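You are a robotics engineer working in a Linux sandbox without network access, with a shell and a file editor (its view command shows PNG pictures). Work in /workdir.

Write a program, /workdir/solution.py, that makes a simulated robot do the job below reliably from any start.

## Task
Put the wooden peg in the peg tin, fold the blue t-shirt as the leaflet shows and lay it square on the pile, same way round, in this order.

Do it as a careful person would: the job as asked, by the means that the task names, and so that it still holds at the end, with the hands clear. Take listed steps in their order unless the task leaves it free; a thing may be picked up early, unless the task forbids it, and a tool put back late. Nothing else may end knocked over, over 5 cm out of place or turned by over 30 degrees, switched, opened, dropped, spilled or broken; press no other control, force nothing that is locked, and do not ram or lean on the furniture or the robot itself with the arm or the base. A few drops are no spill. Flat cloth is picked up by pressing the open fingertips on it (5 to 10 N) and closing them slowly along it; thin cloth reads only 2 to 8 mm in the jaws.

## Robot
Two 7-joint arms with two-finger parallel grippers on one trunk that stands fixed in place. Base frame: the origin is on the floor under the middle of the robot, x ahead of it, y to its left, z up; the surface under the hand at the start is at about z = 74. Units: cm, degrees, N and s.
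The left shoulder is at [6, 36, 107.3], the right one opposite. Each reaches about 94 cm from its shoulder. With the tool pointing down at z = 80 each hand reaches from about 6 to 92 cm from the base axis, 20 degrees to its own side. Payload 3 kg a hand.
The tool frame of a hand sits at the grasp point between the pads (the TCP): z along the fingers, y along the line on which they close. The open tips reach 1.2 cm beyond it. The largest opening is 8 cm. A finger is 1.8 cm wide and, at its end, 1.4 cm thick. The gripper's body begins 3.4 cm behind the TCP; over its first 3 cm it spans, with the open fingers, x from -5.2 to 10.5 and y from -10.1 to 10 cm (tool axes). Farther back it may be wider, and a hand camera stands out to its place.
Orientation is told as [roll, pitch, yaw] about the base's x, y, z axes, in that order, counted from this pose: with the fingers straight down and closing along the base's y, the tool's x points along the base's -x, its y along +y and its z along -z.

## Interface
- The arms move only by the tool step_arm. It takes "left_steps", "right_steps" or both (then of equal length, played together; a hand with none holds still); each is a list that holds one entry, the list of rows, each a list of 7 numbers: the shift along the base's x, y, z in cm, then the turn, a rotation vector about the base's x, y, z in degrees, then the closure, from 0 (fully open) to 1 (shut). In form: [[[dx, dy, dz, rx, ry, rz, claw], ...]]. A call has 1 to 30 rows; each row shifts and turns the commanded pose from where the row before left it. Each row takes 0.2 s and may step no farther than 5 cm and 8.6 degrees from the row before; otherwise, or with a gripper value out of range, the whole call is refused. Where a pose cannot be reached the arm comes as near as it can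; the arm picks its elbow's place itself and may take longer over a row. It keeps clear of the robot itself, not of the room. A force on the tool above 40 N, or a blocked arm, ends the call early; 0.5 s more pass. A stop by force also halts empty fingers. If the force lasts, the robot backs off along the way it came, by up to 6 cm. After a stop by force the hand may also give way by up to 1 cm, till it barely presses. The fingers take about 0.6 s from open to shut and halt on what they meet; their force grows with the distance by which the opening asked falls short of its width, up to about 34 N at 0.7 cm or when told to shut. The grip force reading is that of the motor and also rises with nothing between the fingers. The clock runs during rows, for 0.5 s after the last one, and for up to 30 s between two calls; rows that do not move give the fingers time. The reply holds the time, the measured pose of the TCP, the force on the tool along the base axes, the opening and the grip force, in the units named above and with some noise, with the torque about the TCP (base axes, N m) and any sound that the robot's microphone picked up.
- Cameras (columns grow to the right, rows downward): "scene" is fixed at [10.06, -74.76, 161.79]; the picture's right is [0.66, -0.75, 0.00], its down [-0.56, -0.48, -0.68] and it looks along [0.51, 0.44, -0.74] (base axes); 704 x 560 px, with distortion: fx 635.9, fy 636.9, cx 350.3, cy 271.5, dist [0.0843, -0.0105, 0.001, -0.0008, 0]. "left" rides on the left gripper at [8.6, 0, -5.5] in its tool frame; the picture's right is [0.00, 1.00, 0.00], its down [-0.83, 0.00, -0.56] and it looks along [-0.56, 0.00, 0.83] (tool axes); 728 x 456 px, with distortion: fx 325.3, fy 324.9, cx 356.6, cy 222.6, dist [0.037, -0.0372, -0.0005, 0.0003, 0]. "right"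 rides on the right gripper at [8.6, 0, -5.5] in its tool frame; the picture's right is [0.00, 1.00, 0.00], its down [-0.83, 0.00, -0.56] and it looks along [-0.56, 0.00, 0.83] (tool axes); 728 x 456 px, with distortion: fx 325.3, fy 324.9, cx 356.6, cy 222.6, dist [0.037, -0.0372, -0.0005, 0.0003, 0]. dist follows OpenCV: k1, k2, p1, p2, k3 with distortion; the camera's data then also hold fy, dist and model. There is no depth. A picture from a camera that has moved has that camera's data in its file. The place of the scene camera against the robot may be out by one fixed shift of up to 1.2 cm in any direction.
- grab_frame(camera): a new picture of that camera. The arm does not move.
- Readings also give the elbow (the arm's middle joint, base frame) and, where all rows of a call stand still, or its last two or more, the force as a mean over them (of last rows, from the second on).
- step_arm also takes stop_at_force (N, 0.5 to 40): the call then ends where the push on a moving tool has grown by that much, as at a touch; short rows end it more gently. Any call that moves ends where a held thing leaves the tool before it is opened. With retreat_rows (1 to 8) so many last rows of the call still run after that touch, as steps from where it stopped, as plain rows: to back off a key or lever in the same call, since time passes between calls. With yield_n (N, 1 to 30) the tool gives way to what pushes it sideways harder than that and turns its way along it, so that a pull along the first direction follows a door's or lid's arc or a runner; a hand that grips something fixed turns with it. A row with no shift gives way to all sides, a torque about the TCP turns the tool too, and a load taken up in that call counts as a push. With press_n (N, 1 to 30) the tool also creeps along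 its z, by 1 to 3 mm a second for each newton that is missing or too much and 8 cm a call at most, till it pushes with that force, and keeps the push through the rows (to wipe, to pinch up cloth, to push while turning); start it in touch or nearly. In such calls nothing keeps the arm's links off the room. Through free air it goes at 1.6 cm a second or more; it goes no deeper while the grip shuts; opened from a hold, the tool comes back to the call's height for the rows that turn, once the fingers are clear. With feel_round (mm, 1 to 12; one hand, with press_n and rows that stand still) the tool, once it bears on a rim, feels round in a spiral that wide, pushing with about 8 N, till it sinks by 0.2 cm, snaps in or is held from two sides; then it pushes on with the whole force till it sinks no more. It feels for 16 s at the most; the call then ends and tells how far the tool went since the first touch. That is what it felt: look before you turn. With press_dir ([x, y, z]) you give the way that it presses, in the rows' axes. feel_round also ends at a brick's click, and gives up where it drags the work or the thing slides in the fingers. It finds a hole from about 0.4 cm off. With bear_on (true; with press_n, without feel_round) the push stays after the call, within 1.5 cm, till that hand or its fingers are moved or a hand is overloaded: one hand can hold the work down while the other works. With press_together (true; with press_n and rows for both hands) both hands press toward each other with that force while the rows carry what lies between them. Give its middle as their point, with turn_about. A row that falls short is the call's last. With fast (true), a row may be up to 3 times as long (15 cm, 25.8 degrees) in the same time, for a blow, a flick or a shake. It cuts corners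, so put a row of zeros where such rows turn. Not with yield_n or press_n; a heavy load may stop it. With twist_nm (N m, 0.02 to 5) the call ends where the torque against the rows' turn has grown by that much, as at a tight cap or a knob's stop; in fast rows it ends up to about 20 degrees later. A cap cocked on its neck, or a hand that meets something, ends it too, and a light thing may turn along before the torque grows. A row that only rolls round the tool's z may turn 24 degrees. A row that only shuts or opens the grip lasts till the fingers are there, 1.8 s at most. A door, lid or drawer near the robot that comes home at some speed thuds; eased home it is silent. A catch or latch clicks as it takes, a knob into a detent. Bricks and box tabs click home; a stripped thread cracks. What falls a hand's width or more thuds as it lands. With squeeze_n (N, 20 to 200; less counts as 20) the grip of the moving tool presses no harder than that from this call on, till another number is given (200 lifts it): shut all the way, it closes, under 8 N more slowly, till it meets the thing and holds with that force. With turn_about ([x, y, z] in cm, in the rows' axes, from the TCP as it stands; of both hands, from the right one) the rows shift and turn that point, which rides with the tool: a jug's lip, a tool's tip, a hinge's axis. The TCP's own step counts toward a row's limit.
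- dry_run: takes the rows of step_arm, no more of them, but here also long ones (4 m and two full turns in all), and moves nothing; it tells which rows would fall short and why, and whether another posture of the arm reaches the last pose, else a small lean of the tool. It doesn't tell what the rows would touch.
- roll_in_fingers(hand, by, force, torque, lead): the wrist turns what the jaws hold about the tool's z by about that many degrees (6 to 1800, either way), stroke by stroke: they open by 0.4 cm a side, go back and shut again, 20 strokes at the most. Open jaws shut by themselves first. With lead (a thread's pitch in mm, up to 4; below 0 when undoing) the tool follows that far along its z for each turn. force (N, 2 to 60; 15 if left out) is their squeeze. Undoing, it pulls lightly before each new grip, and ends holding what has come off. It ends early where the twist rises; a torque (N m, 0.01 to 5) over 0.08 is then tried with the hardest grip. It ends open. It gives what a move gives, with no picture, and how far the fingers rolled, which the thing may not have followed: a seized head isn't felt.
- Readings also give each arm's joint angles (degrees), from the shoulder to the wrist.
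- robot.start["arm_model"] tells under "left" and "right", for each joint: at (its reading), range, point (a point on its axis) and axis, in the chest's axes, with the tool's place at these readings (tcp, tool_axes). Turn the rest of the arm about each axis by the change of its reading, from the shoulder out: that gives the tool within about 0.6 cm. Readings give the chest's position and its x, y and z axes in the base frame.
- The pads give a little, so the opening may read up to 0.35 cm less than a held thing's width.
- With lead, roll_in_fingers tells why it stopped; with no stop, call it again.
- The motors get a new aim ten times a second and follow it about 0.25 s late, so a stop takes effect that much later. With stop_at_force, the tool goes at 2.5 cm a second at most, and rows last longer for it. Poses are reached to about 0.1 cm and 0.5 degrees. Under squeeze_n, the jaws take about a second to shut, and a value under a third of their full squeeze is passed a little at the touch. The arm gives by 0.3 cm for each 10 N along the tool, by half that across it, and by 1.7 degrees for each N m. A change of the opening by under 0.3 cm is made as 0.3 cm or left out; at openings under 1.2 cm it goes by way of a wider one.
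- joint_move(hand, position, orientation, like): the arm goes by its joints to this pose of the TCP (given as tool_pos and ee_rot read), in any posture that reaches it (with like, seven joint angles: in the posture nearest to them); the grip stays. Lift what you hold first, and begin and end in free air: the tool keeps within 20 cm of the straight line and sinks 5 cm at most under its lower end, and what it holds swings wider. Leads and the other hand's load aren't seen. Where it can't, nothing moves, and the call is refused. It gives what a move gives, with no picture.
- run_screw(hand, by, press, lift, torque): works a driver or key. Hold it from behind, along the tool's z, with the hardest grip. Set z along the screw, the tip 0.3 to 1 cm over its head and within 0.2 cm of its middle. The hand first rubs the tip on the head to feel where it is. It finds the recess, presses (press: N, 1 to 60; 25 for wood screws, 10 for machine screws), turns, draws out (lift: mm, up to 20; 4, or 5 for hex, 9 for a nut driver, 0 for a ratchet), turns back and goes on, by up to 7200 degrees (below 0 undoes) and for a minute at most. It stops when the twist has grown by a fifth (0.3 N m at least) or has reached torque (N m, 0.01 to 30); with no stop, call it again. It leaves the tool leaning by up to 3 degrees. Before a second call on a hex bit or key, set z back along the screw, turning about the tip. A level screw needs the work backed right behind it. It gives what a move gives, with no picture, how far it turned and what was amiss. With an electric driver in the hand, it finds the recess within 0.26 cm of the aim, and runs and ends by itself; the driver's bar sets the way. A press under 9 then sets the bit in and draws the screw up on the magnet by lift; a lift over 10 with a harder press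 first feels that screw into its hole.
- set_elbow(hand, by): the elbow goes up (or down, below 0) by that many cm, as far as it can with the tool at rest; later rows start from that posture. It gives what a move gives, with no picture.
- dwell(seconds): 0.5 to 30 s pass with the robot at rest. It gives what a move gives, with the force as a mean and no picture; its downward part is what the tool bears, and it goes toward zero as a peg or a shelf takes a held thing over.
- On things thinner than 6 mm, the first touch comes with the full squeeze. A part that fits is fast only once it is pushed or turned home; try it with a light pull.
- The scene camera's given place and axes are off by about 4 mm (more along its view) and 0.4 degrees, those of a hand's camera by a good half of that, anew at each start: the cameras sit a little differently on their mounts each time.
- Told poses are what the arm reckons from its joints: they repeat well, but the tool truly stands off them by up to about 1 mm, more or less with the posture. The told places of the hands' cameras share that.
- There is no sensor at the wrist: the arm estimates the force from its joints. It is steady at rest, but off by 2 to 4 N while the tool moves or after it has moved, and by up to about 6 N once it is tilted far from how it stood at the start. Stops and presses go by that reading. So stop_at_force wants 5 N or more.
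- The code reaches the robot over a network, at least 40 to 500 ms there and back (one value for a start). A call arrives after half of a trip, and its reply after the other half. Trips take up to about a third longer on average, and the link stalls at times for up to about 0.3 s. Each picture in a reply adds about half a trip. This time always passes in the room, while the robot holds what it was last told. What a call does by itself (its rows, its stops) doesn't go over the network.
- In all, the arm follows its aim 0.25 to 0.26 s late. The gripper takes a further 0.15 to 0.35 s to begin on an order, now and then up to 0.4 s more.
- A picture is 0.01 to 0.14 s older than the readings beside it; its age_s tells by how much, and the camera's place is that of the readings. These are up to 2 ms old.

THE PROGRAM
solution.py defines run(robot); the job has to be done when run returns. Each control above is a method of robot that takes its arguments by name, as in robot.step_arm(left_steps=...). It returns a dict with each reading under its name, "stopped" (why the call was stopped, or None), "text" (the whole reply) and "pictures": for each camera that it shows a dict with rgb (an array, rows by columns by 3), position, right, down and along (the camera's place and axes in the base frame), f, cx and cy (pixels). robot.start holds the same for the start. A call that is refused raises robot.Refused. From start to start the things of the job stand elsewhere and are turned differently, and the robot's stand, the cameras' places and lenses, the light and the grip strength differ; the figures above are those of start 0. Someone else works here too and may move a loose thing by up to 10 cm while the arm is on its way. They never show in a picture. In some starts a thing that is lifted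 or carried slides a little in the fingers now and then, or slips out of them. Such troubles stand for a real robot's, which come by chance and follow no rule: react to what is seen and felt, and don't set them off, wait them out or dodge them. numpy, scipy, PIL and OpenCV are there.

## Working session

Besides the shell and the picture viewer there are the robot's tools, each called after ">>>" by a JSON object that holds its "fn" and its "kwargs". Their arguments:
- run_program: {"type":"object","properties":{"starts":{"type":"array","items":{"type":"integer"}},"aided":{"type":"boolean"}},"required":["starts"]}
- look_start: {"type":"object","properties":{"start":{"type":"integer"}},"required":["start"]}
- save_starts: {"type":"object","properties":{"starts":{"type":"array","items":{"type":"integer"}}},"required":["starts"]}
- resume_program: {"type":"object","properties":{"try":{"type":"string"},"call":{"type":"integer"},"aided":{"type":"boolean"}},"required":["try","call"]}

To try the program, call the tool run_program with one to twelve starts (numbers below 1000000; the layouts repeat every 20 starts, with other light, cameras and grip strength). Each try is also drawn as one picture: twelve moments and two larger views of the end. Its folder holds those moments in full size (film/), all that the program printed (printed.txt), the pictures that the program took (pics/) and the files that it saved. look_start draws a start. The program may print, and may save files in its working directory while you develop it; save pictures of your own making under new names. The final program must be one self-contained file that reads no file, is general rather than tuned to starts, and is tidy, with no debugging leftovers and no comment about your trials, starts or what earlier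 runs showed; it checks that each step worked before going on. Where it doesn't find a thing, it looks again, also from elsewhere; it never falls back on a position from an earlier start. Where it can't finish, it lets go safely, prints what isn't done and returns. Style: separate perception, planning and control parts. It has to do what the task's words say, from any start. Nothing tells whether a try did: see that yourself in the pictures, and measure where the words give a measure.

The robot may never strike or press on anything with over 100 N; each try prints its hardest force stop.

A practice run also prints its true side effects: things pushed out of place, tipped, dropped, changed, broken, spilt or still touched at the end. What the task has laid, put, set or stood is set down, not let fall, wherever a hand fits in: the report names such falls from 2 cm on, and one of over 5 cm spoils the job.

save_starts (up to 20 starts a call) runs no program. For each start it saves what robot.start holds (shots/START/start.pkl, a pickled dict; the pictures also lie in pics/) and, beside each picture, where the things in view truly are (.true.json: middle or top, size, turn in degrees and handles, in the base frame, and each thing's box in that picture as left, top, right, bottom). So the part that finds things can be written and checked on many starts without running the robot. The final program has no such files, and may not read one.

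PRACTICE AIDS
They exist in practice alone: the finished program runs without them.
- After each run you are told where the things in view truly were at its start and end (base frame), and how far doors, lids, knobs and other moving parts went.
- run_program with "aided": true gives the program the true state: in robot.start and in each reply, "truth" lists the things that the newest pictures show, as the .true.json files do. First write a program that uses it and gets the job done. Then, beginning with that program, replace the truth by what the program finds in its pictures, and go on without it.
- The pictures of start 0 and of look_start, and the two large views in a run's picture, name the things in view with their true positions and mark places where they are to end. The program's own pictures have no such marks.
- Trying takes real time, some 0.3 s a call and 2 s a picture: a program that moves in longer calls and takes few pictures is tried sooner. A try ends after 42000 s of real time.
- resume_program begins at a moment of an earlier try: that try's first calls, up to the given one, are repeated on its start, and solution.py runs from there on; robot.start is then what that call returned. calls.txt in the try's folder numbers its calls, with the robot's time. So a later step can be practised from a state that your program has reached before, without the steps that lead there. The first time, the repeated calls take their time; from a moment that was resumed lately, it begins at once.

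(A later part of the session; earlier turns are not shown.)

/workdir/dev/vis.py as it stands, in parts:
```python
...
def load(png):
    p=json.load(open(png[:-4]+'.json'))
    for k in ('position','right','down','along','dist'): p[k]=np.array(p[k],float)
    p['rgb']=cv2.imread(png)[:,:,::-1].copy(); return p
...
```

```bash
cd /workdir && cat src/c_plan.py src/d_ctl.py src/e_job.py
```

```text
# ---------------------------------------------------------------- planning

V = dict(bite=2.4, lean=5.0, f=9.5, hem_bite=2.6, hem_lean=8.0, splay=12.0, hem_b=6.5, hem_short=2.0,
         pk_bite=3.5, pk_lean=9.0, lay="drape", lay_lean=0.0, arc=0.8, hem_arc=0.75)


@dataclass(frozen=True)
class Pinch:
    """A grip on a cloth's edge: one finger on the cloth, the other on the table beside it."""
    edge: np.ndarray  # the point of the edge that is taken
    outward: float    # the direction from the cloth over that edge
    bite: float       # how much cloth goes between the fingers
    thickness: float  # how high the cloth lies there
    rot: Rotation

    @property
    def gap(self):
        return self.bite + 0.8

    @property
    def held(self):
        """The point of the cloth that ends at the fingertips."""
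        return self.edge - self.bite * heading(self.outward)

    def pose(self, clearance):
        middle = self.held + heading(self.outward) * self.gap / 2
        return Pose(above(middle, self.thickness + clearance), self.rot, self.gap)


def viewing_pose(centre, height, yaw=0.0):
    """The pose in which a hand's camera is at this height over a point and looks down on it."""
    rot = attitude(yaw, 20.0 * heading(yaw))
    return Pose(above(centre, height) - rot.apply([-8.6, 0.0, 5.5 + TIP_REACH]), rot, MAX_GAP)


def side_pinches(shirt, side):
    """The left hand takes the side seam near the hem, the right hand the cuff."""
    tip, cuff = shirt.cuff(side)
    pinches = {}
    for hand, a, edge in ((LEFT, 2.5, shirt.side_edge(side)), (RIGHT, tip - 3.0, cuff)):
        yaw = shirt.frame.angle + edge.angle
        outward = yaw + 90 * side
        pinches[hand] = Pinch(shirt.frame.point(a, edge.at(a)), outward, V["bite"], 0.4,
                              attitude(yaw, V["lean"] * heading(outward)))
    return pinches


def side_fold_path(frame, pinch, crease):
    """An arch that takes a pinched edge to its mirror image in the crease at b = `crease`."""
    a, b = frame.local(pinch.held)
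    slant = wrap(pinch.outward - 90 - frame.angle, 180.0)
    path = []
    for part in np.linspace(0, 1, 13)[1:]:
        cos, sin = heading(180 * part)
        tip = above(frame.point(a, crease + (b - crease) * cos),
                    0.3 + V["arc"] * abs(b - crease) * sin + 1.2 * part)
        path.append(Pose(tip, attitude(frame.angle + slant * cos,
                                       V["lean"] * (1 - part) * heading(pinch.outward))))
    return path


def hem_attitude(frame, side, lean):
    return attitude(frame.angle - 90 * side, frame.vector(lean, V["splay"] * side))


def hem_pinches(strip):
    hem = strip.lower_edge()
    return {hand: Pinch(strip.frame.point(hem.at(V["hem_b"] * side), V["hem_b"] * side),
                        strip.frame.angle + 180, V["hem_bite"], 1.2,
                        hem_attitude(strip.frame, side, -V["hem_lean"]))
            for hand, side in ((LEFT, 1), (RIGHT, -1))}


def hem_fold_path(strip, pinch):
    start, b = strip.frame.local(pinch.held)
    end = strip.length - V["hem_short"] - pinch.bite
    radius = (end - start) / 2
    path = []
    for part in np.linspace(0, 1, 19)[1:]:
        cos, sin = heading(180 * part)
        tip = above(strip.frame.point(start + radius * (1 - cos), b),
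                    0.5 + V["hem_arc"] * radius * sin ** 1.3 + 2.2 * part)
        path.append(Pose(tip, hem_attitude(strip.frame, np.sign(b), -V["hem_lean"] * (1 - part))))
    return path


# ----------------------------------------------------------------- control

class Arms:
    """Moves the hands and keeps the newest readings."""

    MAX_ROWS = 30

    def __init__(self, robot):
        self.robot = robot
        self.readings = dict(robot.start)
        self.asked_gap = {hand: self.gap(hand) if self.gap(hand) > 1.8 else 0.0 for hand in HANDS}

    def gap(self, hand):
        return min(float(self.readings[hand + "_finger_gap"]), MAX_GAP)

    def pose(self, hand):
        rot = Rotation.from_euler("xyz", self.readings[hand + "_ee_rot"], degrees=True)
        return Pose(self.readings[hand + "_tool_pos"] - rot.apply([0.0, 0.0, TIP_REACH]), rot)

    def picture(self, camera):
        return self.robot.grab_frame(camera=camera)["pictures"][camera]

    def send(self, rows, **options):
        """Plays rows of (shift, turn, gap) for each hand; returns why it was stopped, if it was."""
        for first in range(0, len(next(iter(rows.values()))), self.MAX_ROWS):
            steps = {}
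            for hand, all_rows in rows.items():
                part = all_rows[first:first + self.MAX_ROWS]
                steps[hand + "_steps"] = [[[float(x) for x in (*shift, *turn, 1 - gap / MAX_GAP)]
                                           for shift, turn, gap in part]]
                self.asked_gap[hand] = part[-1][2]
            reply = self.robot.step_arm(**steps, **options)
            self.readings.update(reply)
            if reply["stopped"]:
                return reply["stopped"]
        return None

    def rows_along(self, paths, step, turn):
        """Rows that take each hand through its poses, the hands keeping in step."""
        here = {hand: self.pose(hand).opened(self.asked_gap[hand]) for hand in paths}
        rows = {hand: [] for hand in paths}
        for poses in zip(*paths.values()):
            legs = {}
            for hand, pose in zip(paths, poses):
                pose = pose.opened(here[hand].gap if pose.gap is None else pose.gap)
                legs[hand] = (pose.tcp - here[hand].tcp,
                              (pose.rot * here[hand].rot.inv()).as_rotvec(degrees=True), pose.gap)
                here[hand] = pose
            count = int(np.ceil(max(max(np.linalg.norm(shift) / step, np.linalg.norm(spin) / turn, 1)
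                                    for shift, spin, _ in legs.values())))
            for hand, (shift, spin, gap) in legs.items():
                rows[hand] += [(shift / count, spin / count, gap)] * count
        return rows

    def follow(self, paths, step=4.5, turn=8.0):
        """Takes each hand through its list of poses and checks that it arrived."""
        stopped = self.send(self.rows_along(paths, step, turn))
        if stopped:
            raise JobError(stopped)
        for hand, path in paths.items():
            if np.linalg.norm(self.pose(hand).tip - path[-1].tip) > 1.5:
                raise JobError(f"the {hand} hand didn't get where it was sent")

    def set_gap(self, hands, gap):
        self.send({hand: [(np.zeros(3), np.zeros(3), gap)] for hand in hands})

    def press(self, hands, force, rows=5):
        """Lets the fingertips creep down till they press with this force."""
        self.send({hand: [(np.zeros(3), np.zeros(3), self.asked_gap[hand])] * rows
                   for hand in hands}, press_n=force)

    def pinch(self, pinches, force):
        """Sweeps each outer finger up to the inner one, which stays pressed on the cloth."""
        count = int(max(pinch.gap for pinch in pinches.values()) / 0.45)
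        rows = {}
        for hand, pinch in pinches.items():
            shift = np.append(-heading(pinch.outward) * (pinch.gap - 0.4) / 2 / count, 0.0)
            rows[hand] = [(shift, np.zeros(3), pinch.gap * (1 - (i + 1) / count))
                          for i in range(count)] + [(np.zeros(3), np.zeros(3), 0.0)] * 2
        self.send(rows, press_n=force)


# ----------------------------------------------------------------- the job

PARK = Pose(above((42.0, 26.0), 22.0), attitude(0.0), MAX_GAP)


def look_at_cloth(arms, centre, height, thickness, also=None):
    arms.follow({RIGHT: [viewing_pose(centre - [0.16 * height, 0], height)], **(also or {})})
    picture = without_fingers(arms.picture(RIGHT))
    return picture, blue_patches(picture, centre, thickness)[0]


def take(arms, pinches, order, rows=5):
    for hand in order:
        arms.follow({hand: [pinches[hand].pose(9.0).opened(MAX_GAP)]})
    arms.follow({hand: [pinch.pose(2.5).opened(MAX_GAP)] for hand, pinch in pinches.items()})
    for hand, pinch in pinches.items():
        offset = cloth_edge_offset(arms.picture(hand), pinch.edge, pinch.outward, pinch.thickness / 2)
        note("edge offset", hand, offset)
        if offset is not None:
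            pinches[hand] = replace(pinch, edge=pinch.edge + offset * heading(pinch.outward))
    arms.follow({hand: [pinch.pose(c) for c in (2.2, 1.8, 1.4, 0.8)] + [pinch.pose(0.5 - 0.4 * pinch.thickness)] for hand, pinch in pinches.items()})
    arms.press(pinches, 7.0, rows)
    snap(arms, *pinches)
    arms.pinch(pinches, 7.0)
    snap(arms, *pinches)
    return pinches


def let_go(arms, hands, onward, gap=2.5, up=0.0):
    snap(arms, *hands)
    arms.set_gap(hands, gap)
    arms.follow({hand: [arms.pose(hand).shifted(onward * k, z) for k, z in ((0.5, up), (1, up), (1, 4), (1, 8))] for hand in hands})


def fold_side(arms, shirt, side):
    pinches = take(arms, side_pinches(shirt, side), (RIGHT, LEFT))
    arms.follow({hand: side_fold_path(shirt.frame, pinch, side * V["f"]) for hand, pinch in pinches.items()}, step=3.0)
    let_go(arms, HANDS, shirt.frame.vector(0, -3.0 * side))
    arms.follow({LEFT: [PARK]})


def slide(arms, frame, goal):
    spots = {LEFT: (3.5, 6.0), RIGHT: (36.0, 6.0)}
    def pose(f, hand, height):
        return Pose(above(f.point(*spots[hand]), height), attitude(f.angle), 1.5)
    for hand in (RIGHT, LEFT):
        arms.follow({hand: [pose(frame, hand, 9.0)]})
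    arms.follow({hand: [pose(frame, hand, 3.0), pose(frame, hand, 1.2)] for hand in HANDS})
    arms.press(HANDS, 5.0)
    arms.send(arms.rows_along({hand: [pose(goal, hand, arms.pose(hand).tip[2] - TABLE_Z)] for hand in HANDS}, 1.2, 3), press_n=5.0)
    arms.follow({hand: [pose(goal, hand, 9.0)] for hand in HANDS})
    arms.follow({LEFT: [PARK]})


def job(robot):
    arms = Arms(robot)
    arms.follow({LEFT: [PARK], RIGHT: [viewing_pose((42.0, -30.0), 58.0)]})
    picture = without_fingers(arms.picture(RIGHT))
    patches = sorted(blue_patches(picture, np.array([52.0, -35.0]), 0.3, 55.0, 0.2), key=area)
    shirt = flat_shirt(patches[-1])
    show("survey", picture, shirt, 0.3)
    pile_at = [centroid(p) for p in blue_patches(picture, np.array([50.0, -60.0]), 3.0, 30.0, 0.2) if red_print(picture, p, 3.0) is not None][0]
    half = shirt.width() / 2
    fold_side(arms, shirt, 1)
    picture, outline = look_at_cloth(arms, shirt.frame.point(22, -3), 46, 0.4)
    shirt = Garment(outline, shirt.frame).squared_to_side(-1, half)
    show("fold1", picture, shirt, 0.4)
    goal = Frame(np.array([35.0, -15.0]), 4.0)
    slide(arms, shirt.frame, goal)
    picture, outline = look_at_cloth(arms, goal.point(22, -3), 46, 0.4)
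    shirt = Garment(outline, goal).squared_to_side(-1, half)
    show("slid", picture, shirt, 0.4)
    fold_side(arms, shirt, -1)
    picture, outline = look_at_cloth(arms, pile_at + [4, 0], 40, 3.4)
    pile = folded_shirt(outline, red_print(picture, outline, 3.4))
    show("pile", picture, pile, 3.4)
    picture, outline = look_at_cloth(arms, goal.point(22, 0), 46, 0.7)
    strip = Garment(outline, shirt.frame).squared((0.08, 0.85))
    show("fold2", picture, strip, 0.7)
    pinches = hem_pinches(strip)
    arms.follow({hand: [pinches[hand].pose(12.0).shifted(strip.frame.vector(4, 9 * side)).opened(MAX_GAP)] for hand, side in ((LEFT, 1), (RIGHT, -1))})
    pinches = take(arms, pinches, ())
    paths = {hand: hem_fold_path(strip, pinch) for hand, pinch in pinches.items()}
    arms.follow({hand: path[:9] for hand, path in paths.items()}, step=3.5)
    snap(arms, "scene")
    arms.follow({hand: path[9:] for hand, path in paths.items()}, step=3.5)
    let_go(arms, HANDS, strip.frame.vector(3.0, 0))
    arms.follow({LEFT: [arms.pose(LEFT).shifted((-5, 14), 8)]})
    picture, outline = look_at_cloth(arms, strip.frame.point(36, 0), 38, 1.3, {LEFT: [PARK]})
    packet = garment_along(outline, strip.frame.angle).squared((0.15, 0.75))
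    show("fold3", picture, packet, 1.3)

    f = packet.frame
    pinch = Pinch(f.origin, f.angle + 180, V["pk_bite"], 2.4, attitude(f.angle + 90, f.vector(-V["pk_lean"], 0)))
    pinch = take(arms, {RIGHT: pinch}, (RIGHT,), 7)[RIGHT]
    hang = packet.length - pinch.bite
    path = []
    for part in np.linspace(0, 1, 9)[1:]:
        cos, sin = heading(90 * part)
        path.append(Pose(above(f.point(pinch.bite + 0.7 * hang * (1 - cos), 0), 0.6 + hang * sin), attitude(f.angle + 90, f.vector(-V["pk_lean"] * (1 - part), 0))))
    path.append(path[-1].at_height(hang + 8))
    arms.follow({RIGHT: path}, step=2.5)
    snap(arms, "scene", RIGHT)
    g, top = pile.frame, 4.2
    a0 = pile.length + (2.5 if V["lay"] == "drape" else 0.0)
    here = arms.pose(RIGHT)
    arms.follow({RIGHT: [Pose(above(here.tip[:2] * (1 - k) + g.point(a0, 0) * k - [9 * np.sin(np.pi * k), 0], hang + 8), attitude((f.angle + 90) * (1 - min(1, 1.25 * k)) + (g.angle - 90) * min(1, 1.25 * k))) for k in (1 - np.cos(np.linspace(0, np.pi, 30)[1:])) / 2]})
    snap(arms, "scene", RIGHT)
    z0 = top + hang - (2.0 if V["lay"] == "drape" else -0.5)
    path = [Pose(above(g.point(a0, 0), z0), attitude(g.angle - 90))]
    for part in np.linspace(0, 1, 13)[1:]:
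        cos, sin = heading(90 * part)
        k = 0.5
        path.append(Pose(above(g.point(a0 + (pinch.bite - a0) * (k * sin + (1 - k) * part), 0), top + 1.8 + (z0 - top - 1.8) * (k * cos + (1 - k) * (1 - part))),
                         attitude(g.angle - 90, g.vector(-V["lay_lean"] * part, 0))))
    arms.follow({RIGHT: path[:6]}, step=2.0)
    snap(arms, "scene")
    arms.follow({RIGHT: path[6:]}, step=2.0)
    snap(arms, "scene")
    let_go(arms, (RIGHT,), g.vector(-4.5, 0), 4.0, 0.8)
    picture, outline = look_at_cloth(arms, pile_at + [4, 0], 40, 4.6)
    show("end", picture, pile, 5.2)
    snap(arms, "scene")


def run(robot):
    job(robot)
```

```bash
cd /workdir && ls dev && cat dev/debug.py dev/variants.py dev/flip2.py dev/last.sh dev/mont.py; ls runs/008_start2; cat runs/008_start2/log.txt | tail -80
```

```text
debug.py
e1.py
e2.py
e3.py
flip1.py
flip2.py
last.sh
lib0.py
mk.sh
mont.py
variants.py
vis.py


# ======== development only
import traceback, pickle
_log = open("log.txt", "w")
_shots = []
def note(*a):
    print(*a, file=_log, flush=True)
def snap(arms, *cams):
    for c in cams:
        _shots.append(0)
        cv2.imwrite("s%02d_%s.jpg" % (len(_shots), c), np.asarray(arms.picture(c)["rgb"])[:, :, ::-1])
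_n = [0]
def show(name, picture, g, height):
    L = g.length
    ar, br = ((-5, 50), (-28, 28)) if L > 32 else ((-5, 29), (-17, 17))
    v = TopView(picture, g.frame, ar, br, height, (br[1] - br[0]) / 480)
    im = v.rgb.copy()
    for p in ((g.points - v.corner) / v.pixel).round().astype(int)[::6]: cv2.circle(im, (int(p[0]), int(p[1])), 0, (255, 255, 0))
    for b in (-9.3, 0, 9.3):
        y = int((b - br[0]) / v.pixel); im[y, ::6] = 255
    im = np.ascontiguousarray(im.transpose(1, 0, 2)[::-1, ::-1, ::-1])
    _n[0] += 1
    cv2.imwrite("o%02d_%s.jpg" % (_n[0], name), im)
    try:
        part = (0.08, 0.5) if name in ("survey",) else (0.1, 0.85)
        l, r = g.side_edge(1, part), g.side_edge(-1, (0.08, 0.5) if name in ("fold1", "slid") else part)
        note("SHOW", name, np.round(g.frame.origin, 2), "ang %.1f len %.2f left %.2f..%.2f right %.2f..%.2f hemang %.1f" % (g.frame.angle, L, l.at(0), l.at(L), r.at(0), r.at(L), g.lower_edge().angle))
    except JobError as e: note("SHOW", name, e)
_send = Arms.send
def _logged(self, rows, **o):
    s = _send(self, rows, **o); r = self.readings
    who = [f.name for f in traceback.extract_stack()[-4:-1]]
    note("t=%.1f" % r["t"], "/".join(who), *["| %s %s %s F%s gap %.2f gf %.0f q%s" % (h[0], np.round(self.pose(h).tip, 1).tolist(), np.round(r[h + "_ee_rot"]).astype(int).tolist(), np.round(r[h + "_wrist_force"]).astype(int).tolist(), r[h + "_finger_gap"], r[h + "_finger_force"], np.round(r[h + "_joint angles"]).astype(int).tolist()) for h in rows])
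    extra = [l for l in r["text"].split("\n") if not l.startswith(("t:", "left_", "right_", "chest", "left joints", "right joints"))]
    if extra: note("   !!", extra)
    return s
Arms.send = _logged
_run = run
def run(robot):
    k = int(np.argmin(np.linalg.norm(np.array(LAYOUTS) - robot.start["left_tool_pos"], axis=1)))
    if "V" in globals(): V.update(VARIANTS.get(k, {}))
    note("layout", k, VARIANTS.get(k, {}))
    try:
        _run(robot)
    except Exception as e:
        note(traceback.format_exc()); print("EXC", repr(e)[:200])
LAYOUTS = [[53.71, 21.25, 106.46], [65.1, 24.63, 108.18], [58.1, 10.08, 106.42], [60.4, 19.41, 106.03], [47.91, 20.92, 102.74], [64.3, 21.6, 98.8], [55.73, 21.79, 102.31], [48.54, 18.94, 102.86], [56.2, 10.97, 101.72], [55.15, 2.65, 105.81], [66.42, 15.63, 99.95], [58.82, 16.59, 103.92], [53.23, 19.14, 107.93], [57.97, 21.5, 103.43], [53.1, 26.42, 107.01], [58.02, 30.55, 106.04], [51.61, 11.82, 102.71], [57.65, 26.66, 104.2], [51.66, 21.54, 100.9], [55.59, 16.95, 98.35]]
VARIANTS = {0: {}, 1: dict(bite=2.0, hem_bite=2.2, pk_bite=3.0, lay="touch"), 2: dict(bite=2.8, hem_bite=3.0, pk_bite=4.2, lay_lean=25.0),
            4: dict(hem_lean=5.0, lay="touch", pk_lean=5.0), 9: dict(lean=7.0, hem_lean=11.0, lay_lean=25.0, pk_lean=13.0), 16: dict(lay="touch", lay_lean=35.0, arc=0.7, hem_arc=0.6),
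            7: dict(splay=8.0, lay_lean=40.0), 13: dict(hem_b=6.0, splay=15.0, lay_lean=20.0, pk_bite=2.5)}

def truth(robot):
    for t in robot.grab_frame(camera="right")["truth"]:
        if "shirt" in t["name"]: note({k: v for k, v in t.items() if k in ("name", "centre", "yaw", "top_z", "own_corners", "neck")})

def turn_over(arms, f, L, bite=3.2, back=20.0):
    pinches = {hand: Pinch(f.point(0, 6.5 * side), f.angle + 180, bite, 2.4, hem_attitude(f, side, -6)) for hand, side in ((LEFT, 1), (RIGHT, -1))}
    arms.follow({hand: [pinches[hand].pose(10.0).shifted(f.vector(0, 8 * side)).opened(MAX_GAP)] for hand, side in ((LEFT, 1), (RIGHT, -1))})
    pinches = take(arms, pinches, (), 7)
    hang = L - bite
    def both(pts): return {hand: [Pose(above(f.point(a, 6.5 * side), z), hem_attitude(f, side, lean)) for a, z, lean in pts] for hand, side in ((LEFT, 1), (RIGHT, -1))}
    up = [(bite + 0.25 * hang * np.sin(np.pi * k), 0.6 + (hang + 1.5) * k, -6 * (1 - k)) for k in np.linspace(0, 1, 9)[1:]]
    up += [(bite + (-back - bite) * k, hang + 2.1, 0) for k in (1 - np.cos(np.linspace(0, np.pi, 12)[1:])) / 2]
    arms.follow(both(up), step=3.5)
    snap(arms, "scene", RIGHT)
    down = []
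    for part in np.linspace(0, 1, 13)[1:]:
        cos, sin = heading(90 * part)
        down.append((-back + (hang + 4) * (0.3 * sin + 0.7 * part), 2.0 + hang * (0.3 * cos + 0.7 * (1 - part)), 12 * part))
    arms.follow(both(down), step=3.0)
    let_go(arms, HANDS, f.vector(4.0, 0), 3.5, 0.8)
    arms.follow({LEFT: [arms.pose(LEFT).shifted((-5, 14), 8)]})
    return f.point(-back + 4 + L / 2, 0)

def look_packet(arms, name, at, height=1.3, also=None):
    picture, outline = look_at_cloth(arms, at + [4, 0], 38, height, also)
    packet = folded_shirt(outline, red_print(picture, outline, height + 1))
    show(name, picture, packet, height)
    return packet

def twist(arms, c0, c1, yaw0, turn, base=0.0, force=4.0):
    p = Pose(above(c0, base + 8), attitude(yaw0), 8.0)
    arms.follow({RIGHT: [p.at_height(base + 14), p.at_height(base + 4.5), p.at_height(base + 2.2)]})
    arms.press((RIGHT,), force, 6)
    z = arms.pose(RIGHT).tip[2] - TABLE_Z
    arms.send(arms.rows_along({RIGHT: [Pose(above(c0 + (c1 - c0) * k, z), attitude(yaw0 + turn * k)) for k in np.linspace(0, 1, 5)[1:]]}, 1.6, 7), press_n=force)
    arms.follow({RIGHT: [arms.pose(RIGHT).shifted(up=k) for k in (1.5, 4, 9)]})

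def flip_test(robot):
    arms = Arms(robot)
    f = Frame(np.array([56.77, -13.75]), 4.6); L, W = 22.5, 9.6
    g = Frame(np.array([39.72, -62.83]), -18.3); top = 4.2
    at = turn_over(arms, f, L)
    packet = look_packet(arms, "flipped", at, also={LEFT: [PARK]}); truth(robot)
    c = packet.frame.point(packet.length / 2, 0)
    turn = (g.angle - packet.frame.angle) % 360
    twist(arms, c, g.point(11, 22), -90, turn)
    packet = look_packet(arms, "turned", g.point(11, 22) - [0, 0]) if False else None
    picture = without_fingers(arms.follow({RIGHT: [Pose(arms.pose(RIGHT).tip + [0, 0, 8], attitude(0)), viewing_pose(g.point(9, 14), 40)]}) or arms.picture(RIGHT))
    outline = blue_patches(picture, g.point(11, 22), 1.3)[0]
    packet = folded_shirt(outline, red_print(picture, outline, 2.3)); show("turned", picture, packet, 1.3); truth(robot)
    f = packet.frame; w = packet.width((0.15, 0.75)) / 2; bite = 3.5
    pinch = Pinch(f.point(10.5, -w), f.angle - 90, bite, 2.4, attitude(f.angle, f.vector(0, -2)))
    pinch = take(arms, {RIGHT: pinch}, (RIGHT,), 7)[RIGHT]
    b0 = g.local(pinch.held)[1]
    P = lambda b, z: Pose(above(g.point(10.5, b), z), attitude(g.angle))
    arms.follow({RIGHT: [P(b0 + 1, 5), P(b0 + 1, 10.5)]}, step=2); snap(arms, "scene", RIGHT)
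    arms.follow({RIGHT: [P(7, 10.5)]}, step=2); snap(arms, "scene", RIGHT)
    arms.follow({RIGHT: [P(3, 6.5)]}, step=2); snap(arms, "scene")
    arms.follow({RIGHT: [P(-w + bite, 5.6)]}, step=2); snap(arms, "scene")
    let_go(arms, (RIGHT,), g.vector(0, -4.5), 4.0, 1.2)
    picture, outline = look_at_cloth(arms, g.point(15, 0), 40, 4.6)
    show("end", picture, Garment(outline, g), 5.2)
    snap(arms, "scene"); truth(robot)
_run = flip_test
VARIANTS = {}
cd /workdir; date; d=$(ls -d runs/* | tail -n 1); echo $d; grep -v "^t=" $d/log.txt | cut -c1-400; grep pinch $d/log.txt | sed 's/ q\[[^]]*\]//g'; python3 dev/mont.py 5 400 $d/s[0-9]*.jpg $d/o*.jpg
import sys,glob,cv2,numpy as np,os
def mont(files,out,cols=3,w=560):
    h=int(w*float(os.environ.get("AR",0.7))); ims=[]
    for f in files:
        im=cv2.imread(f) if isinstance(f,str) else f
        s=min(w/im.shape[1],h/im.shape[0]); im=cv2.resize(im,None,fx=s,fy=s,interpolation=cv2.INTER_AREA)
        c=np.zeros((h,w,3),np.uint8); c[:im.shape[0],:im.shape[1]]=im[:h,:w]
        if isinstance(f,str): cv2.putText(c,f.replace('runs/','').replace('/pics','')[:-4],(3,14),0,0.5,(0,255,255),1)
        ims.append(c)
    while len(ims)%cols: ims.append(np.zeros_like(ims[0]))
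    cv2.imwrite(out,np.vstack([np.hstack(ims[i:i+cols]) for i in range(0,len(ims),cols)]))
if __name__=='__main__':
    mont(sys.argv[3:],'tmp/m.png',int(sys.argv[1]),int(sys.argv[2]))
calls.txt
film
film.png
log.txt
o01_flipped.jpg
o02_turned.jpg
o03_end.jpg
pics
printed.txt
s01_left.jpg
s02_right.jpg
s03_left.jpg
s04_right.jpg
s05_scene.jpg
s06_right.jpg
s07_left.jpg
s08_right.jpg
s09_right.jpg
s10_right.jpg
s11_scene.jpg
s12_right.jpg
s13_scene.jpg
s14_right.jpg
s15_scene.jpg
s16_scene.jpg
s17_right.jpg
s18_scene.jpg
solution.py
layout 4 {}
t=113.9 flip_test/turn_over/follow | l [56.9, 0.9, 86.3] [6, -12, -86] F[0, 0, -1] gap 8.00 gf 0 q[11, 26, 22, 122, -8, 23, -48] | r [59.1, -28.1, 86.3] [-7, -12, 96] F[-2, 2, 1] gap 7.97 gf 0 q[35, 17, -27, 133, 39, 30, -120]
t=115.2 turn_over/take/follow | l [57.4, -7.2, 78.9] [6, -12, -86] F[0, 0, 1] gap 8.00 gf 0 q[24, 41, 15, 108, -14, 20, -38] | r [58.5, -20.1, 78.8] [-6, -12, 95] F[0, 0, -2] gap 7.97 gf 0 q[37, 28, -19, 128, 51, 24, -120]
edge offset left -0.3968750000000001
edge offset right -0.19843749999999982
t=117.2 turn_over/take/follow | l [57.8, -7.2, 75.9] [6, -12, -86] F[2, -1, 0] gap 4.00 gf 0 q[24, 45, 15, 106, -14, 18, -39] | r [58.7, -20.2, 76.1] [-6, -12, 95] F[1, 0, 0] gap 3.98 gf 0 q[34, 33, -15, 126, 55, 22, -124]
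t=119.2 turn_over/take/press | l [58.0, -7.4, 74.7] [6, -12, -86] F[0, 0, 6] gap 4.00 gf 0 q[25, 47, 14, 105, -15, 17, -38] | r [58.9, -19.8, 74.7] [-6, -12, 95] F[0, 0, 6] gap 3.98 gf 0 q[33, 35, -14, 125, 57, 20, -125]
t=122.2 turn_over/take/pinch | l [59.7, -7.4, 74.9] [6, -12, -86] F[-1, -1, 8] gap 0.75 gf 19 q[24, 48, 14, 101, -15, 20, -40] | r [60.6, -19.6, 74.8] [-6, -12, 95] F[-4, 3, 6] gap 0.78 gf 18 q[33, 36, -14, 122, 55, 22, -124]
t=126.9 flip_test/turn_over/follow | l [36.3, -8.7, 95.0] [0, -12, -85] F[1, -2, -2] gap 0.75 gf 18 q[18, 4, 37, 136, 7, 31, -37] | r [37.4, -21.8, 95.1] [0, -12, 94] F[0, 3, -1] gap 0.70 gf 16 q[40, -30, -23, 166, 0, 40, -75]
t=130.3 flip_test/turn_over/follow | l [59.5, -7.0, 76.0] [-12, -12, -84] F[1, -3, 1] gap 0.75 gf 18 q[15, 53, 24, 90, -3, 43, -52] | r [60.5, -19.9, 75.9] [12, -12, 93] F[-1, 1, 0] gap 0.70 gf 16 q[37, 40, -25, 111, 41, 50, -110]
t=131.7 turn_over/let_go/set_gap | l [59.5, -7.0, 76.0] [-12, -12, -84] F[1, -2, 1] gap 3.55 gf 0 q[15, 53, 24, 90, -3, 42, -52] | r [60.5, -19.9, 76.0] [12, -12, 93] F[0, 0, -1] gap 3.50 gf 0 q[37, 40, -25, 111, 41, 50, -110]
t=133.3 turn_over/let_go/follow | l [63.5, -6.7, 84.1] [-12, -12, -84] F[1, -1, 1] gap 3.55 gf 0 q[14, 49, 25, 83, -2, 54, -53] | r [64.4, -19.7, 84.0] [12, -12, 93] F[0, 0, -1] gap 3.50 gf 0 q[38, 36, -29, 104, 35, 60, -105]
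t=134.7 flip_test/turn_over/follow | l [58.5, 7.3, 91.9] [-12, -12, -84] F[1, -1, 0] gap 3.55 gf 0 q[-3, 24, 30, 112, 6, 52, -64]
t=137.8 look_packet/look_at_cloth/follow | r [55.8, -14.1, 102.7] [0, 20, 0] F[0, 0, -3] gap 7.97 gf 0 q[68, 19, -52, 104, 20, 84, 9] | l [41.9, 26.0, 96.1] [0, 0, 0] F[1, -1, 0] gap 7.97 gf 0 q[-10, -24, 26, 157, 15, 46, 5]
SHOW flipped [ 63.47 -12.79] ang -173.3 len 24.25 left 9.27..10.72 right -9.31..-10.82 hemang 1.5
{'name': 'blue t-shirt', 'centre': [53.3, -14.3, 75.2], 'top_z': 77.5, 'own_corners': [[45.2, -21.0, 74.2], [45.0, -9.1, 74.4], [48.2, -18.6, 75.6], [48.6, -12.0, 74.6]], 'neck': [40.9, -14.8, 74.2]}
t=142.2 flip_test/twist/follow | r [51.4, -14.3, 76.2] [0, 0, -90] F[1, -1, -1] gap 7.97 gf 0 q[74, 38, -42, 131, 54, 31, 78]
t=144.0 flip_test/twist/press | r [51.4, -14.3, 75.3] [0, 0, -90] F[0, 0, 0] gap 7.97 gf 0 q[72, 39, -41, 130, 55, 30, 77]
t=149.4 run/flip_test/twist | r [57.0, -45.4, 74.8] [0, 0, 65] F[-1, 3, 4] gap 8.00 gf 0 q[6, 31, -14, 130, 22, 20, -91]
t=150.9 flip_test/twist/follow | r [57.0, -45.4, 83.6] [0, 0, 65] F[0, 1, -2] gap 7.97 gf 0 q[11, 18, -20, 133, 13, 30, -85]
t=154.2 run/flip_test/follow | r [58.4, -52.3, 104.8] [0, 20, 0] F[0, -1, -2] gap 7.97 gf 0 q[19, 16, -38, 100, 3, 86, -20]
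SHOW turned [ 45.06 -40.02] ang -24.9 len 24.47 left 9.10..10.91 right -9.15..-10.59 hemang 1.6
{'name': 'blue t-shirt', 'centre': [55.0, -44.7, 75.2], 'top_z': 77.6, 'own_corners': [[65.4, -42.9, 74.2], [59.3, -53.3, 74.4], [61.3, -43.4, 75.4], [57.7, -49.1, 74.6]], 'neck': [66.3, -50.4, 74.2]}
{'name': 't-shirt leaflet', 'centre': [80.7, -59.9, 87.3], 'yaw': -87.0}
{'name': 'folded blue t-shirt', 'centre': [50.5, -66.4, 77.1], 'yaw': -109.0}
{'name': 'folded blue t-shirt', 'centre': [51.5, -66.1, 75.0], 'yaw': -111.0}
t=156.3 flip_test/take/follow | r [51.0, -52.3, 85.4] [2, 0, -25] F[2, 0, 1] gap 7.97 gf 0 q[17, 12, -36, 141, 19, 30, -9]
t=157.3 flip_test/take/follow | r [51.0, -52.3, 78.9] [2, 0, -25] F[1, 0, -2] gap 7.97 gf 0 q[12, 23, -28, 139, 33, 23, -20]
edge offset right 0.15937500000000027
t=159.0 flip_test/take/follow | r [50.8, -52.3, 75.9] [2, 0, -25] F[0, 0, -1] gap 4.28 gf 0 q[8, 28, -23, 138, 38, 20, -24]
t=161.0 flip_test/take/press | r [50.9, -52.4, 74.7] [2, 0, -25] F[-3, 0, 7] gap 4.28 gf 0 q[6, 30, -21, 137, 40, 19, -26]
t=163.9 flip_test/take/pinch | r [51.7, -50.6, 74.8] [2, 0, -25] F[-4, -3, 7] gap 0.47 gf 39 q[8, 29, -20, 137, 40, 19, -23]
t=165.8 run/flip_test/follow | r [54.8, -50.3, 84.2] [0, 0, -18] F[1, 0, -3] gap 0.45 gf 39 q[19, 19, -34, 135, 20, 32, -12]
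t=167.7 run/flip_test/follow | r [51.9, -59.4, 84.5] [0, 0, -18] F[-2, 1, -1] gap 0.45 gf 39 q[10, 19, -35, 134, 21, 32, -24]
t=169.1 run/flip_test/follow | r [50.6, -63.3, 80.5] [0, 0, -18] F[2, 3, 0] gap 0.45 gf 38 q[3, 26, -32, 131, 29, 29, -34]
t=170.8 run/flip_test/follow | r [47.7, -72.2, 79.7] [0, 0, -19] F[1, 4, -2] gap 0.45 gf 40 q[-8, 31, -31, 125, 30, 32, -43]
t=172.3 flip_test/let_go/set_gap | r [47.7, -72.2, 79.7] [0, 0, -18] F[0, 2, -3] gap 3.95 gf 0 q[-9, 31, -30, 125, 30, 32, -44]
t=173.6 flip_test/let_go/follow | r [46.3, -76.5, 87.7] [0, 0, -18] F[-1, 2, -2] gap 3.95 gf 0 q[-9, 24, -37, 122, 22, 41, -42]
t=176.0 flip_test/look_at_cloth/follow | r [53.2, -67.6, 104.8] [0, 20, 0] F[0, 1, -3] gap 7.95 gf 0 q[5, 19, -40, 98, 0, 83, -35]
SHOW end [ 39.72 -62.83] ang -18.3 len 22.62 left 10.38..10.57 right -12.71..-12.51 hemang -2.0
{'name': 'blue t-shirt', 'centre': [50.6, -64.6, 78.6], 'top_z': 81.7, 'own_corners': [[60.6, -61.6, 75.8], [55.6, -72.2, 78.7], [56.8, -62.7, 79.2], [54.3, -68.3, 78.7]], 'neck': [61.5, -69.7, 78.4]}
{'name': 'folded blue t-shirt', 'centre': [49.4, -70.3, 77.1], 'yaw': -107.0}
{'name': 'folded blue t-shirt', 'centre': [50.9, -68.0, 75.0], 'yaw': -110.0}
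{'name': 't-shirt leaflet', 'centre': [80.7, -59.9, 87.3], 'yaw': -87.0}
```

View /workdir/start0/pics/000_scene.png

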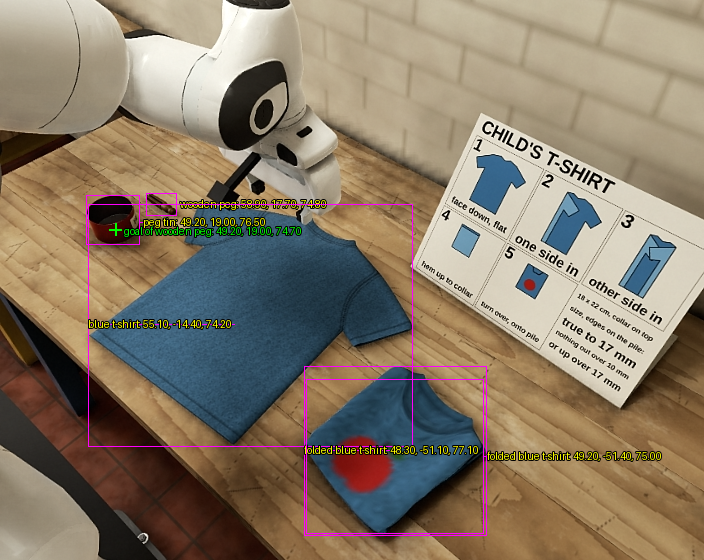

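```bash
cd /workdir && d=runs/008_start2; python3 dev/mont.py 4 500 $d/s05* $d/s06* $d/s09* $d/s11* $d/s12* $d/s13* $d/s14* $d/s15* $d/s16* $d/s18* $d/o02* $d/o03*; cat start0/pics/000_scene.true.json 2>/dev/null | head -c 3000; ls shots/0 shots/0/pics
```

```text
shots/0:
pics
start.pkl

shots/0/pics:
000_left.json
000_left.png
000_left.true.json
000_right.json
000_right.png
000_right.true.json
000_scene.json
000_scene.png
000_scene.true.json
```

View /workdir/tmp/m.png

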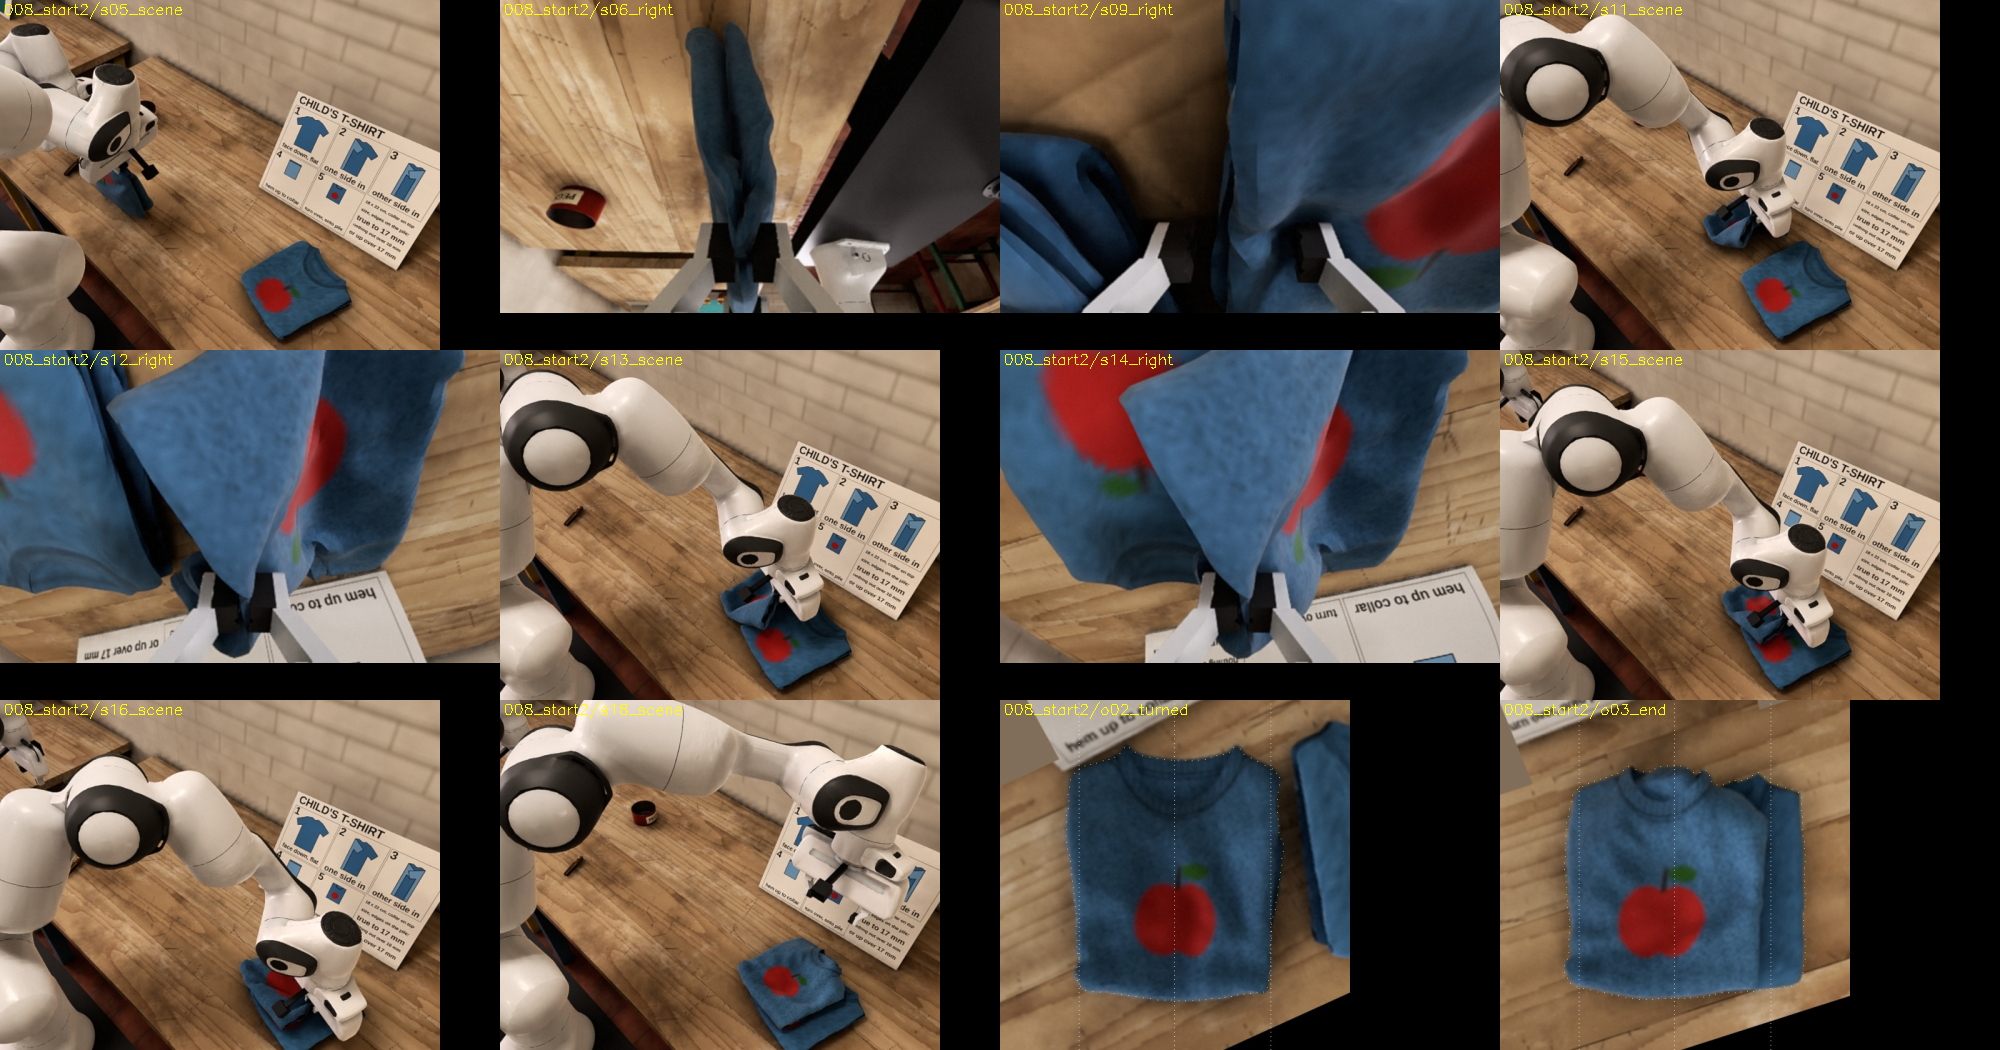

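```bash
cd /workdir && python3 - <<'E'
import json,glob,numpy as np
print(open('shots/0/pics/000_scene.true.json').read()[:2500])
for k in range(20):
    T={}
    for c in ('scene','left','right'):
        d=json.load(open(f'shots/{k}/pics/000_{c}.true.json'))
        d=d if isinstance(d,list) else d.get('things',d)
        for t in d:
            key=t['name']+(str(round(t['centre'][2])) if 'folded' in t['name'] else '')
            T[key]=t
    s=T['blue t-shirt']; oc=np.array(s['own_corners']); hem=oc[:2,:2].mean(0); n=np.array(s['neck'][:2]); ang=np.degrees(np.arctan2(*(n-hem)[::-1]))
    p=T.get('folded blue t-shirt77'); l=T.get('t-shirt leaflet'); t=T.get('peg tin'); g=T.get('wooden peg')
    print(k,'hem',hem.round(1),'%.0f'%ang,'pile',p and (p['centre'][:2],p['yaw']+90),'leaf',l and (l['centre'][:2],l['yaw']+90),'tin',t and t['centre'][:2],'peg',g and (g['centre'][:2],g.get('yaw')))
E
```

```text
{"time_s": 0.0, "things": [{"name": "wooden peg", "centre": [58.9, 17.7, 74.8], "size": [1.6, 8.2, 1.6], "yaw": 1.0, "tilt": 2, "foot_top_z": [73.8, 75.7], "box": [146, 193, 176, 215]}, {"name": "peg tin", "centre": [49.2, 19.0, 76.5], "size": [8.4, 8.4, 5.0], "yaw": 58.0, "tilt": 0, "foot_top_z": [74.0, 79.0], "box": [86, 195, 139, 244]}, {"name": "blue t-shirt", "centre": [55.1, -14.4, 74.2], "corners": [[30.8, 0.5, 74.2], [33.2, -32.7, 74.2], [68.4, -38.8, 74.3], [64.8, 11.6, 74.3]], "top_z": 74.8, "own_corners": [[33.2, -32.7, 74.2], [30.8, 0.5, 74.2], [64.8, 11.6, 74.3], [68.4, -38.8, 74.3]], "lies_open": 1.0, "neck": [75.3, -13.0, 74.2], "box": [88, 204, 412, 446]}, {"name": "folded blue t-shirt", "centre": [48.3, -51.1, 77.1], "size": [18.9, 22.9, 2.1], "yaw": -99.0, "tilt": 0, "foot_top_z": [76.1, 78.2], "box": [304, 366, 486, 535]}, {"name": "folded blue t-shirt",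 "centre": [49.2, -51.4, 75.0], "size": [18.9, 22.9, 2.1], "yaw": -101.0, "tilt": 0, "foot_top_z": [73.8, 76.2], "box": [306, 379, 483, 533]}]}
0 hem [ 32.  -16.1] 4 pile ([48.3, -51.1], -9.0) leaf None tin [49.2, 19.0] peg ([58.9, 17.7], 1.0)
1 hem [ 23.5 -21.4] 4 pile ([51.8, -62.7], 21.0) leaf ([79.9, -60.7], 2.0) tin [68.1, 12.4] peg ([31.2, 8.4], -30.0)
2 hem [ 25.4 -26.8] 1 pile ([50.5, -66.4], -19.0) leaf ([80.7, -59.9], 3.0) tin [67.5, 10.2] peg ([37.3, 8.0], 110.0)
3 hem [ 24.8 -20.6] 1 pile None leaf None tin [54.6, 20.2] peg ([43.9, 12.0], 90.0)
4 hem [ 25. -20.] 5 pile ([40.0, -60.0], -17.0) leaf ([81.6, -50.6], -2.0) tin [41.5, 8.0] peg ([31.1, 19.8], 63.0)
5 hem [ 34.2 -22.8] 4 pile None leaf None tin [59.4, 16.8] peg ([41.2, 13.2], -68.0)
6 hem [ 26.3 -17.5] 8 pile None leaf None tin [53.6, 19.1] peg ([36.1, 10.7], -107.0)
7 hem [ 24.9 -27. ] 6 pile ([53.2, -62.9], 8.0) leaf None tin [65.8, 18.1] peg ([40.4, 10.1], 101.0)
8 hem [ 29.  -25.8] 3 pile ([47.4, -64.2], 21.0) leaf None tin [68.3, 11.4] peg ([33.5, 1.8], 20.0)
9 hem [ 31.1 -33.3] 6 pile ([45.5, -68.8], -31.0) leaf None tin [64.4, 6.1] peg ([36.3, -3.6], -163.0)
10 hem [ 32.2 -27.7] 3 pile None leaf None tin [41.6, 15.1] peg ([63.0, 6.4], -130.0)
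11 hem [ 26.7 -23.4] 2 pile ([52.8, -64.6], -4.0) leaf None tin [57.9, 12.7] peg ([39.0, 12.1], -69.0)
12 hem [ 27.  -21.1] 4 pile ([51.7, -59.1], 10.0) leaf ([82.6, -49.5], 4.0) tin [48.4, 11.3] peg ([50.8, 20.5], -100.0)
13 hem [ 37.  -26.1] 4 pile None leaf None tin [66.2, 23.1] peg ([55.0, 8.1], 0.0)
14 hem [ 35.6 -16.6] 5 pile None leaf None tin [41.1, 20.1] peg ([50.1, 22.2], 172.0)
15 hem [ 27.  -21.1] 4 pile None leaf None tin [42.7, 26.7] peg ([33.9, 16.9], 93.0)
16 hem [ 39.8 -26.4] 2 pile ([56.4, -65.6], -10.0) leaf None tin [57.4, 2.2] peg ([45.5, 19.9], 160.0)
17 hem [ 24.  -12.5] 5 pile None leaf None tin [58.8, 26.1] peg ([47.3, 23.9], -23.0)
18 hem [ 26.3 -17. ] 2 pile ([42.4, -52.8], -11.0) leaf ([78.7, -56.1], 0.0) tin [52.2, 19.8] peg ([30.7, 26.1], 29.0)
19 hem [ 25.1 -25.9] 4 pile ([45.6, -66.7], 15.0) leaf ([84.2, -54.6], 4.0) tin [33.9, 17.1] peg ([44.0, -0.4], -68.0)
```

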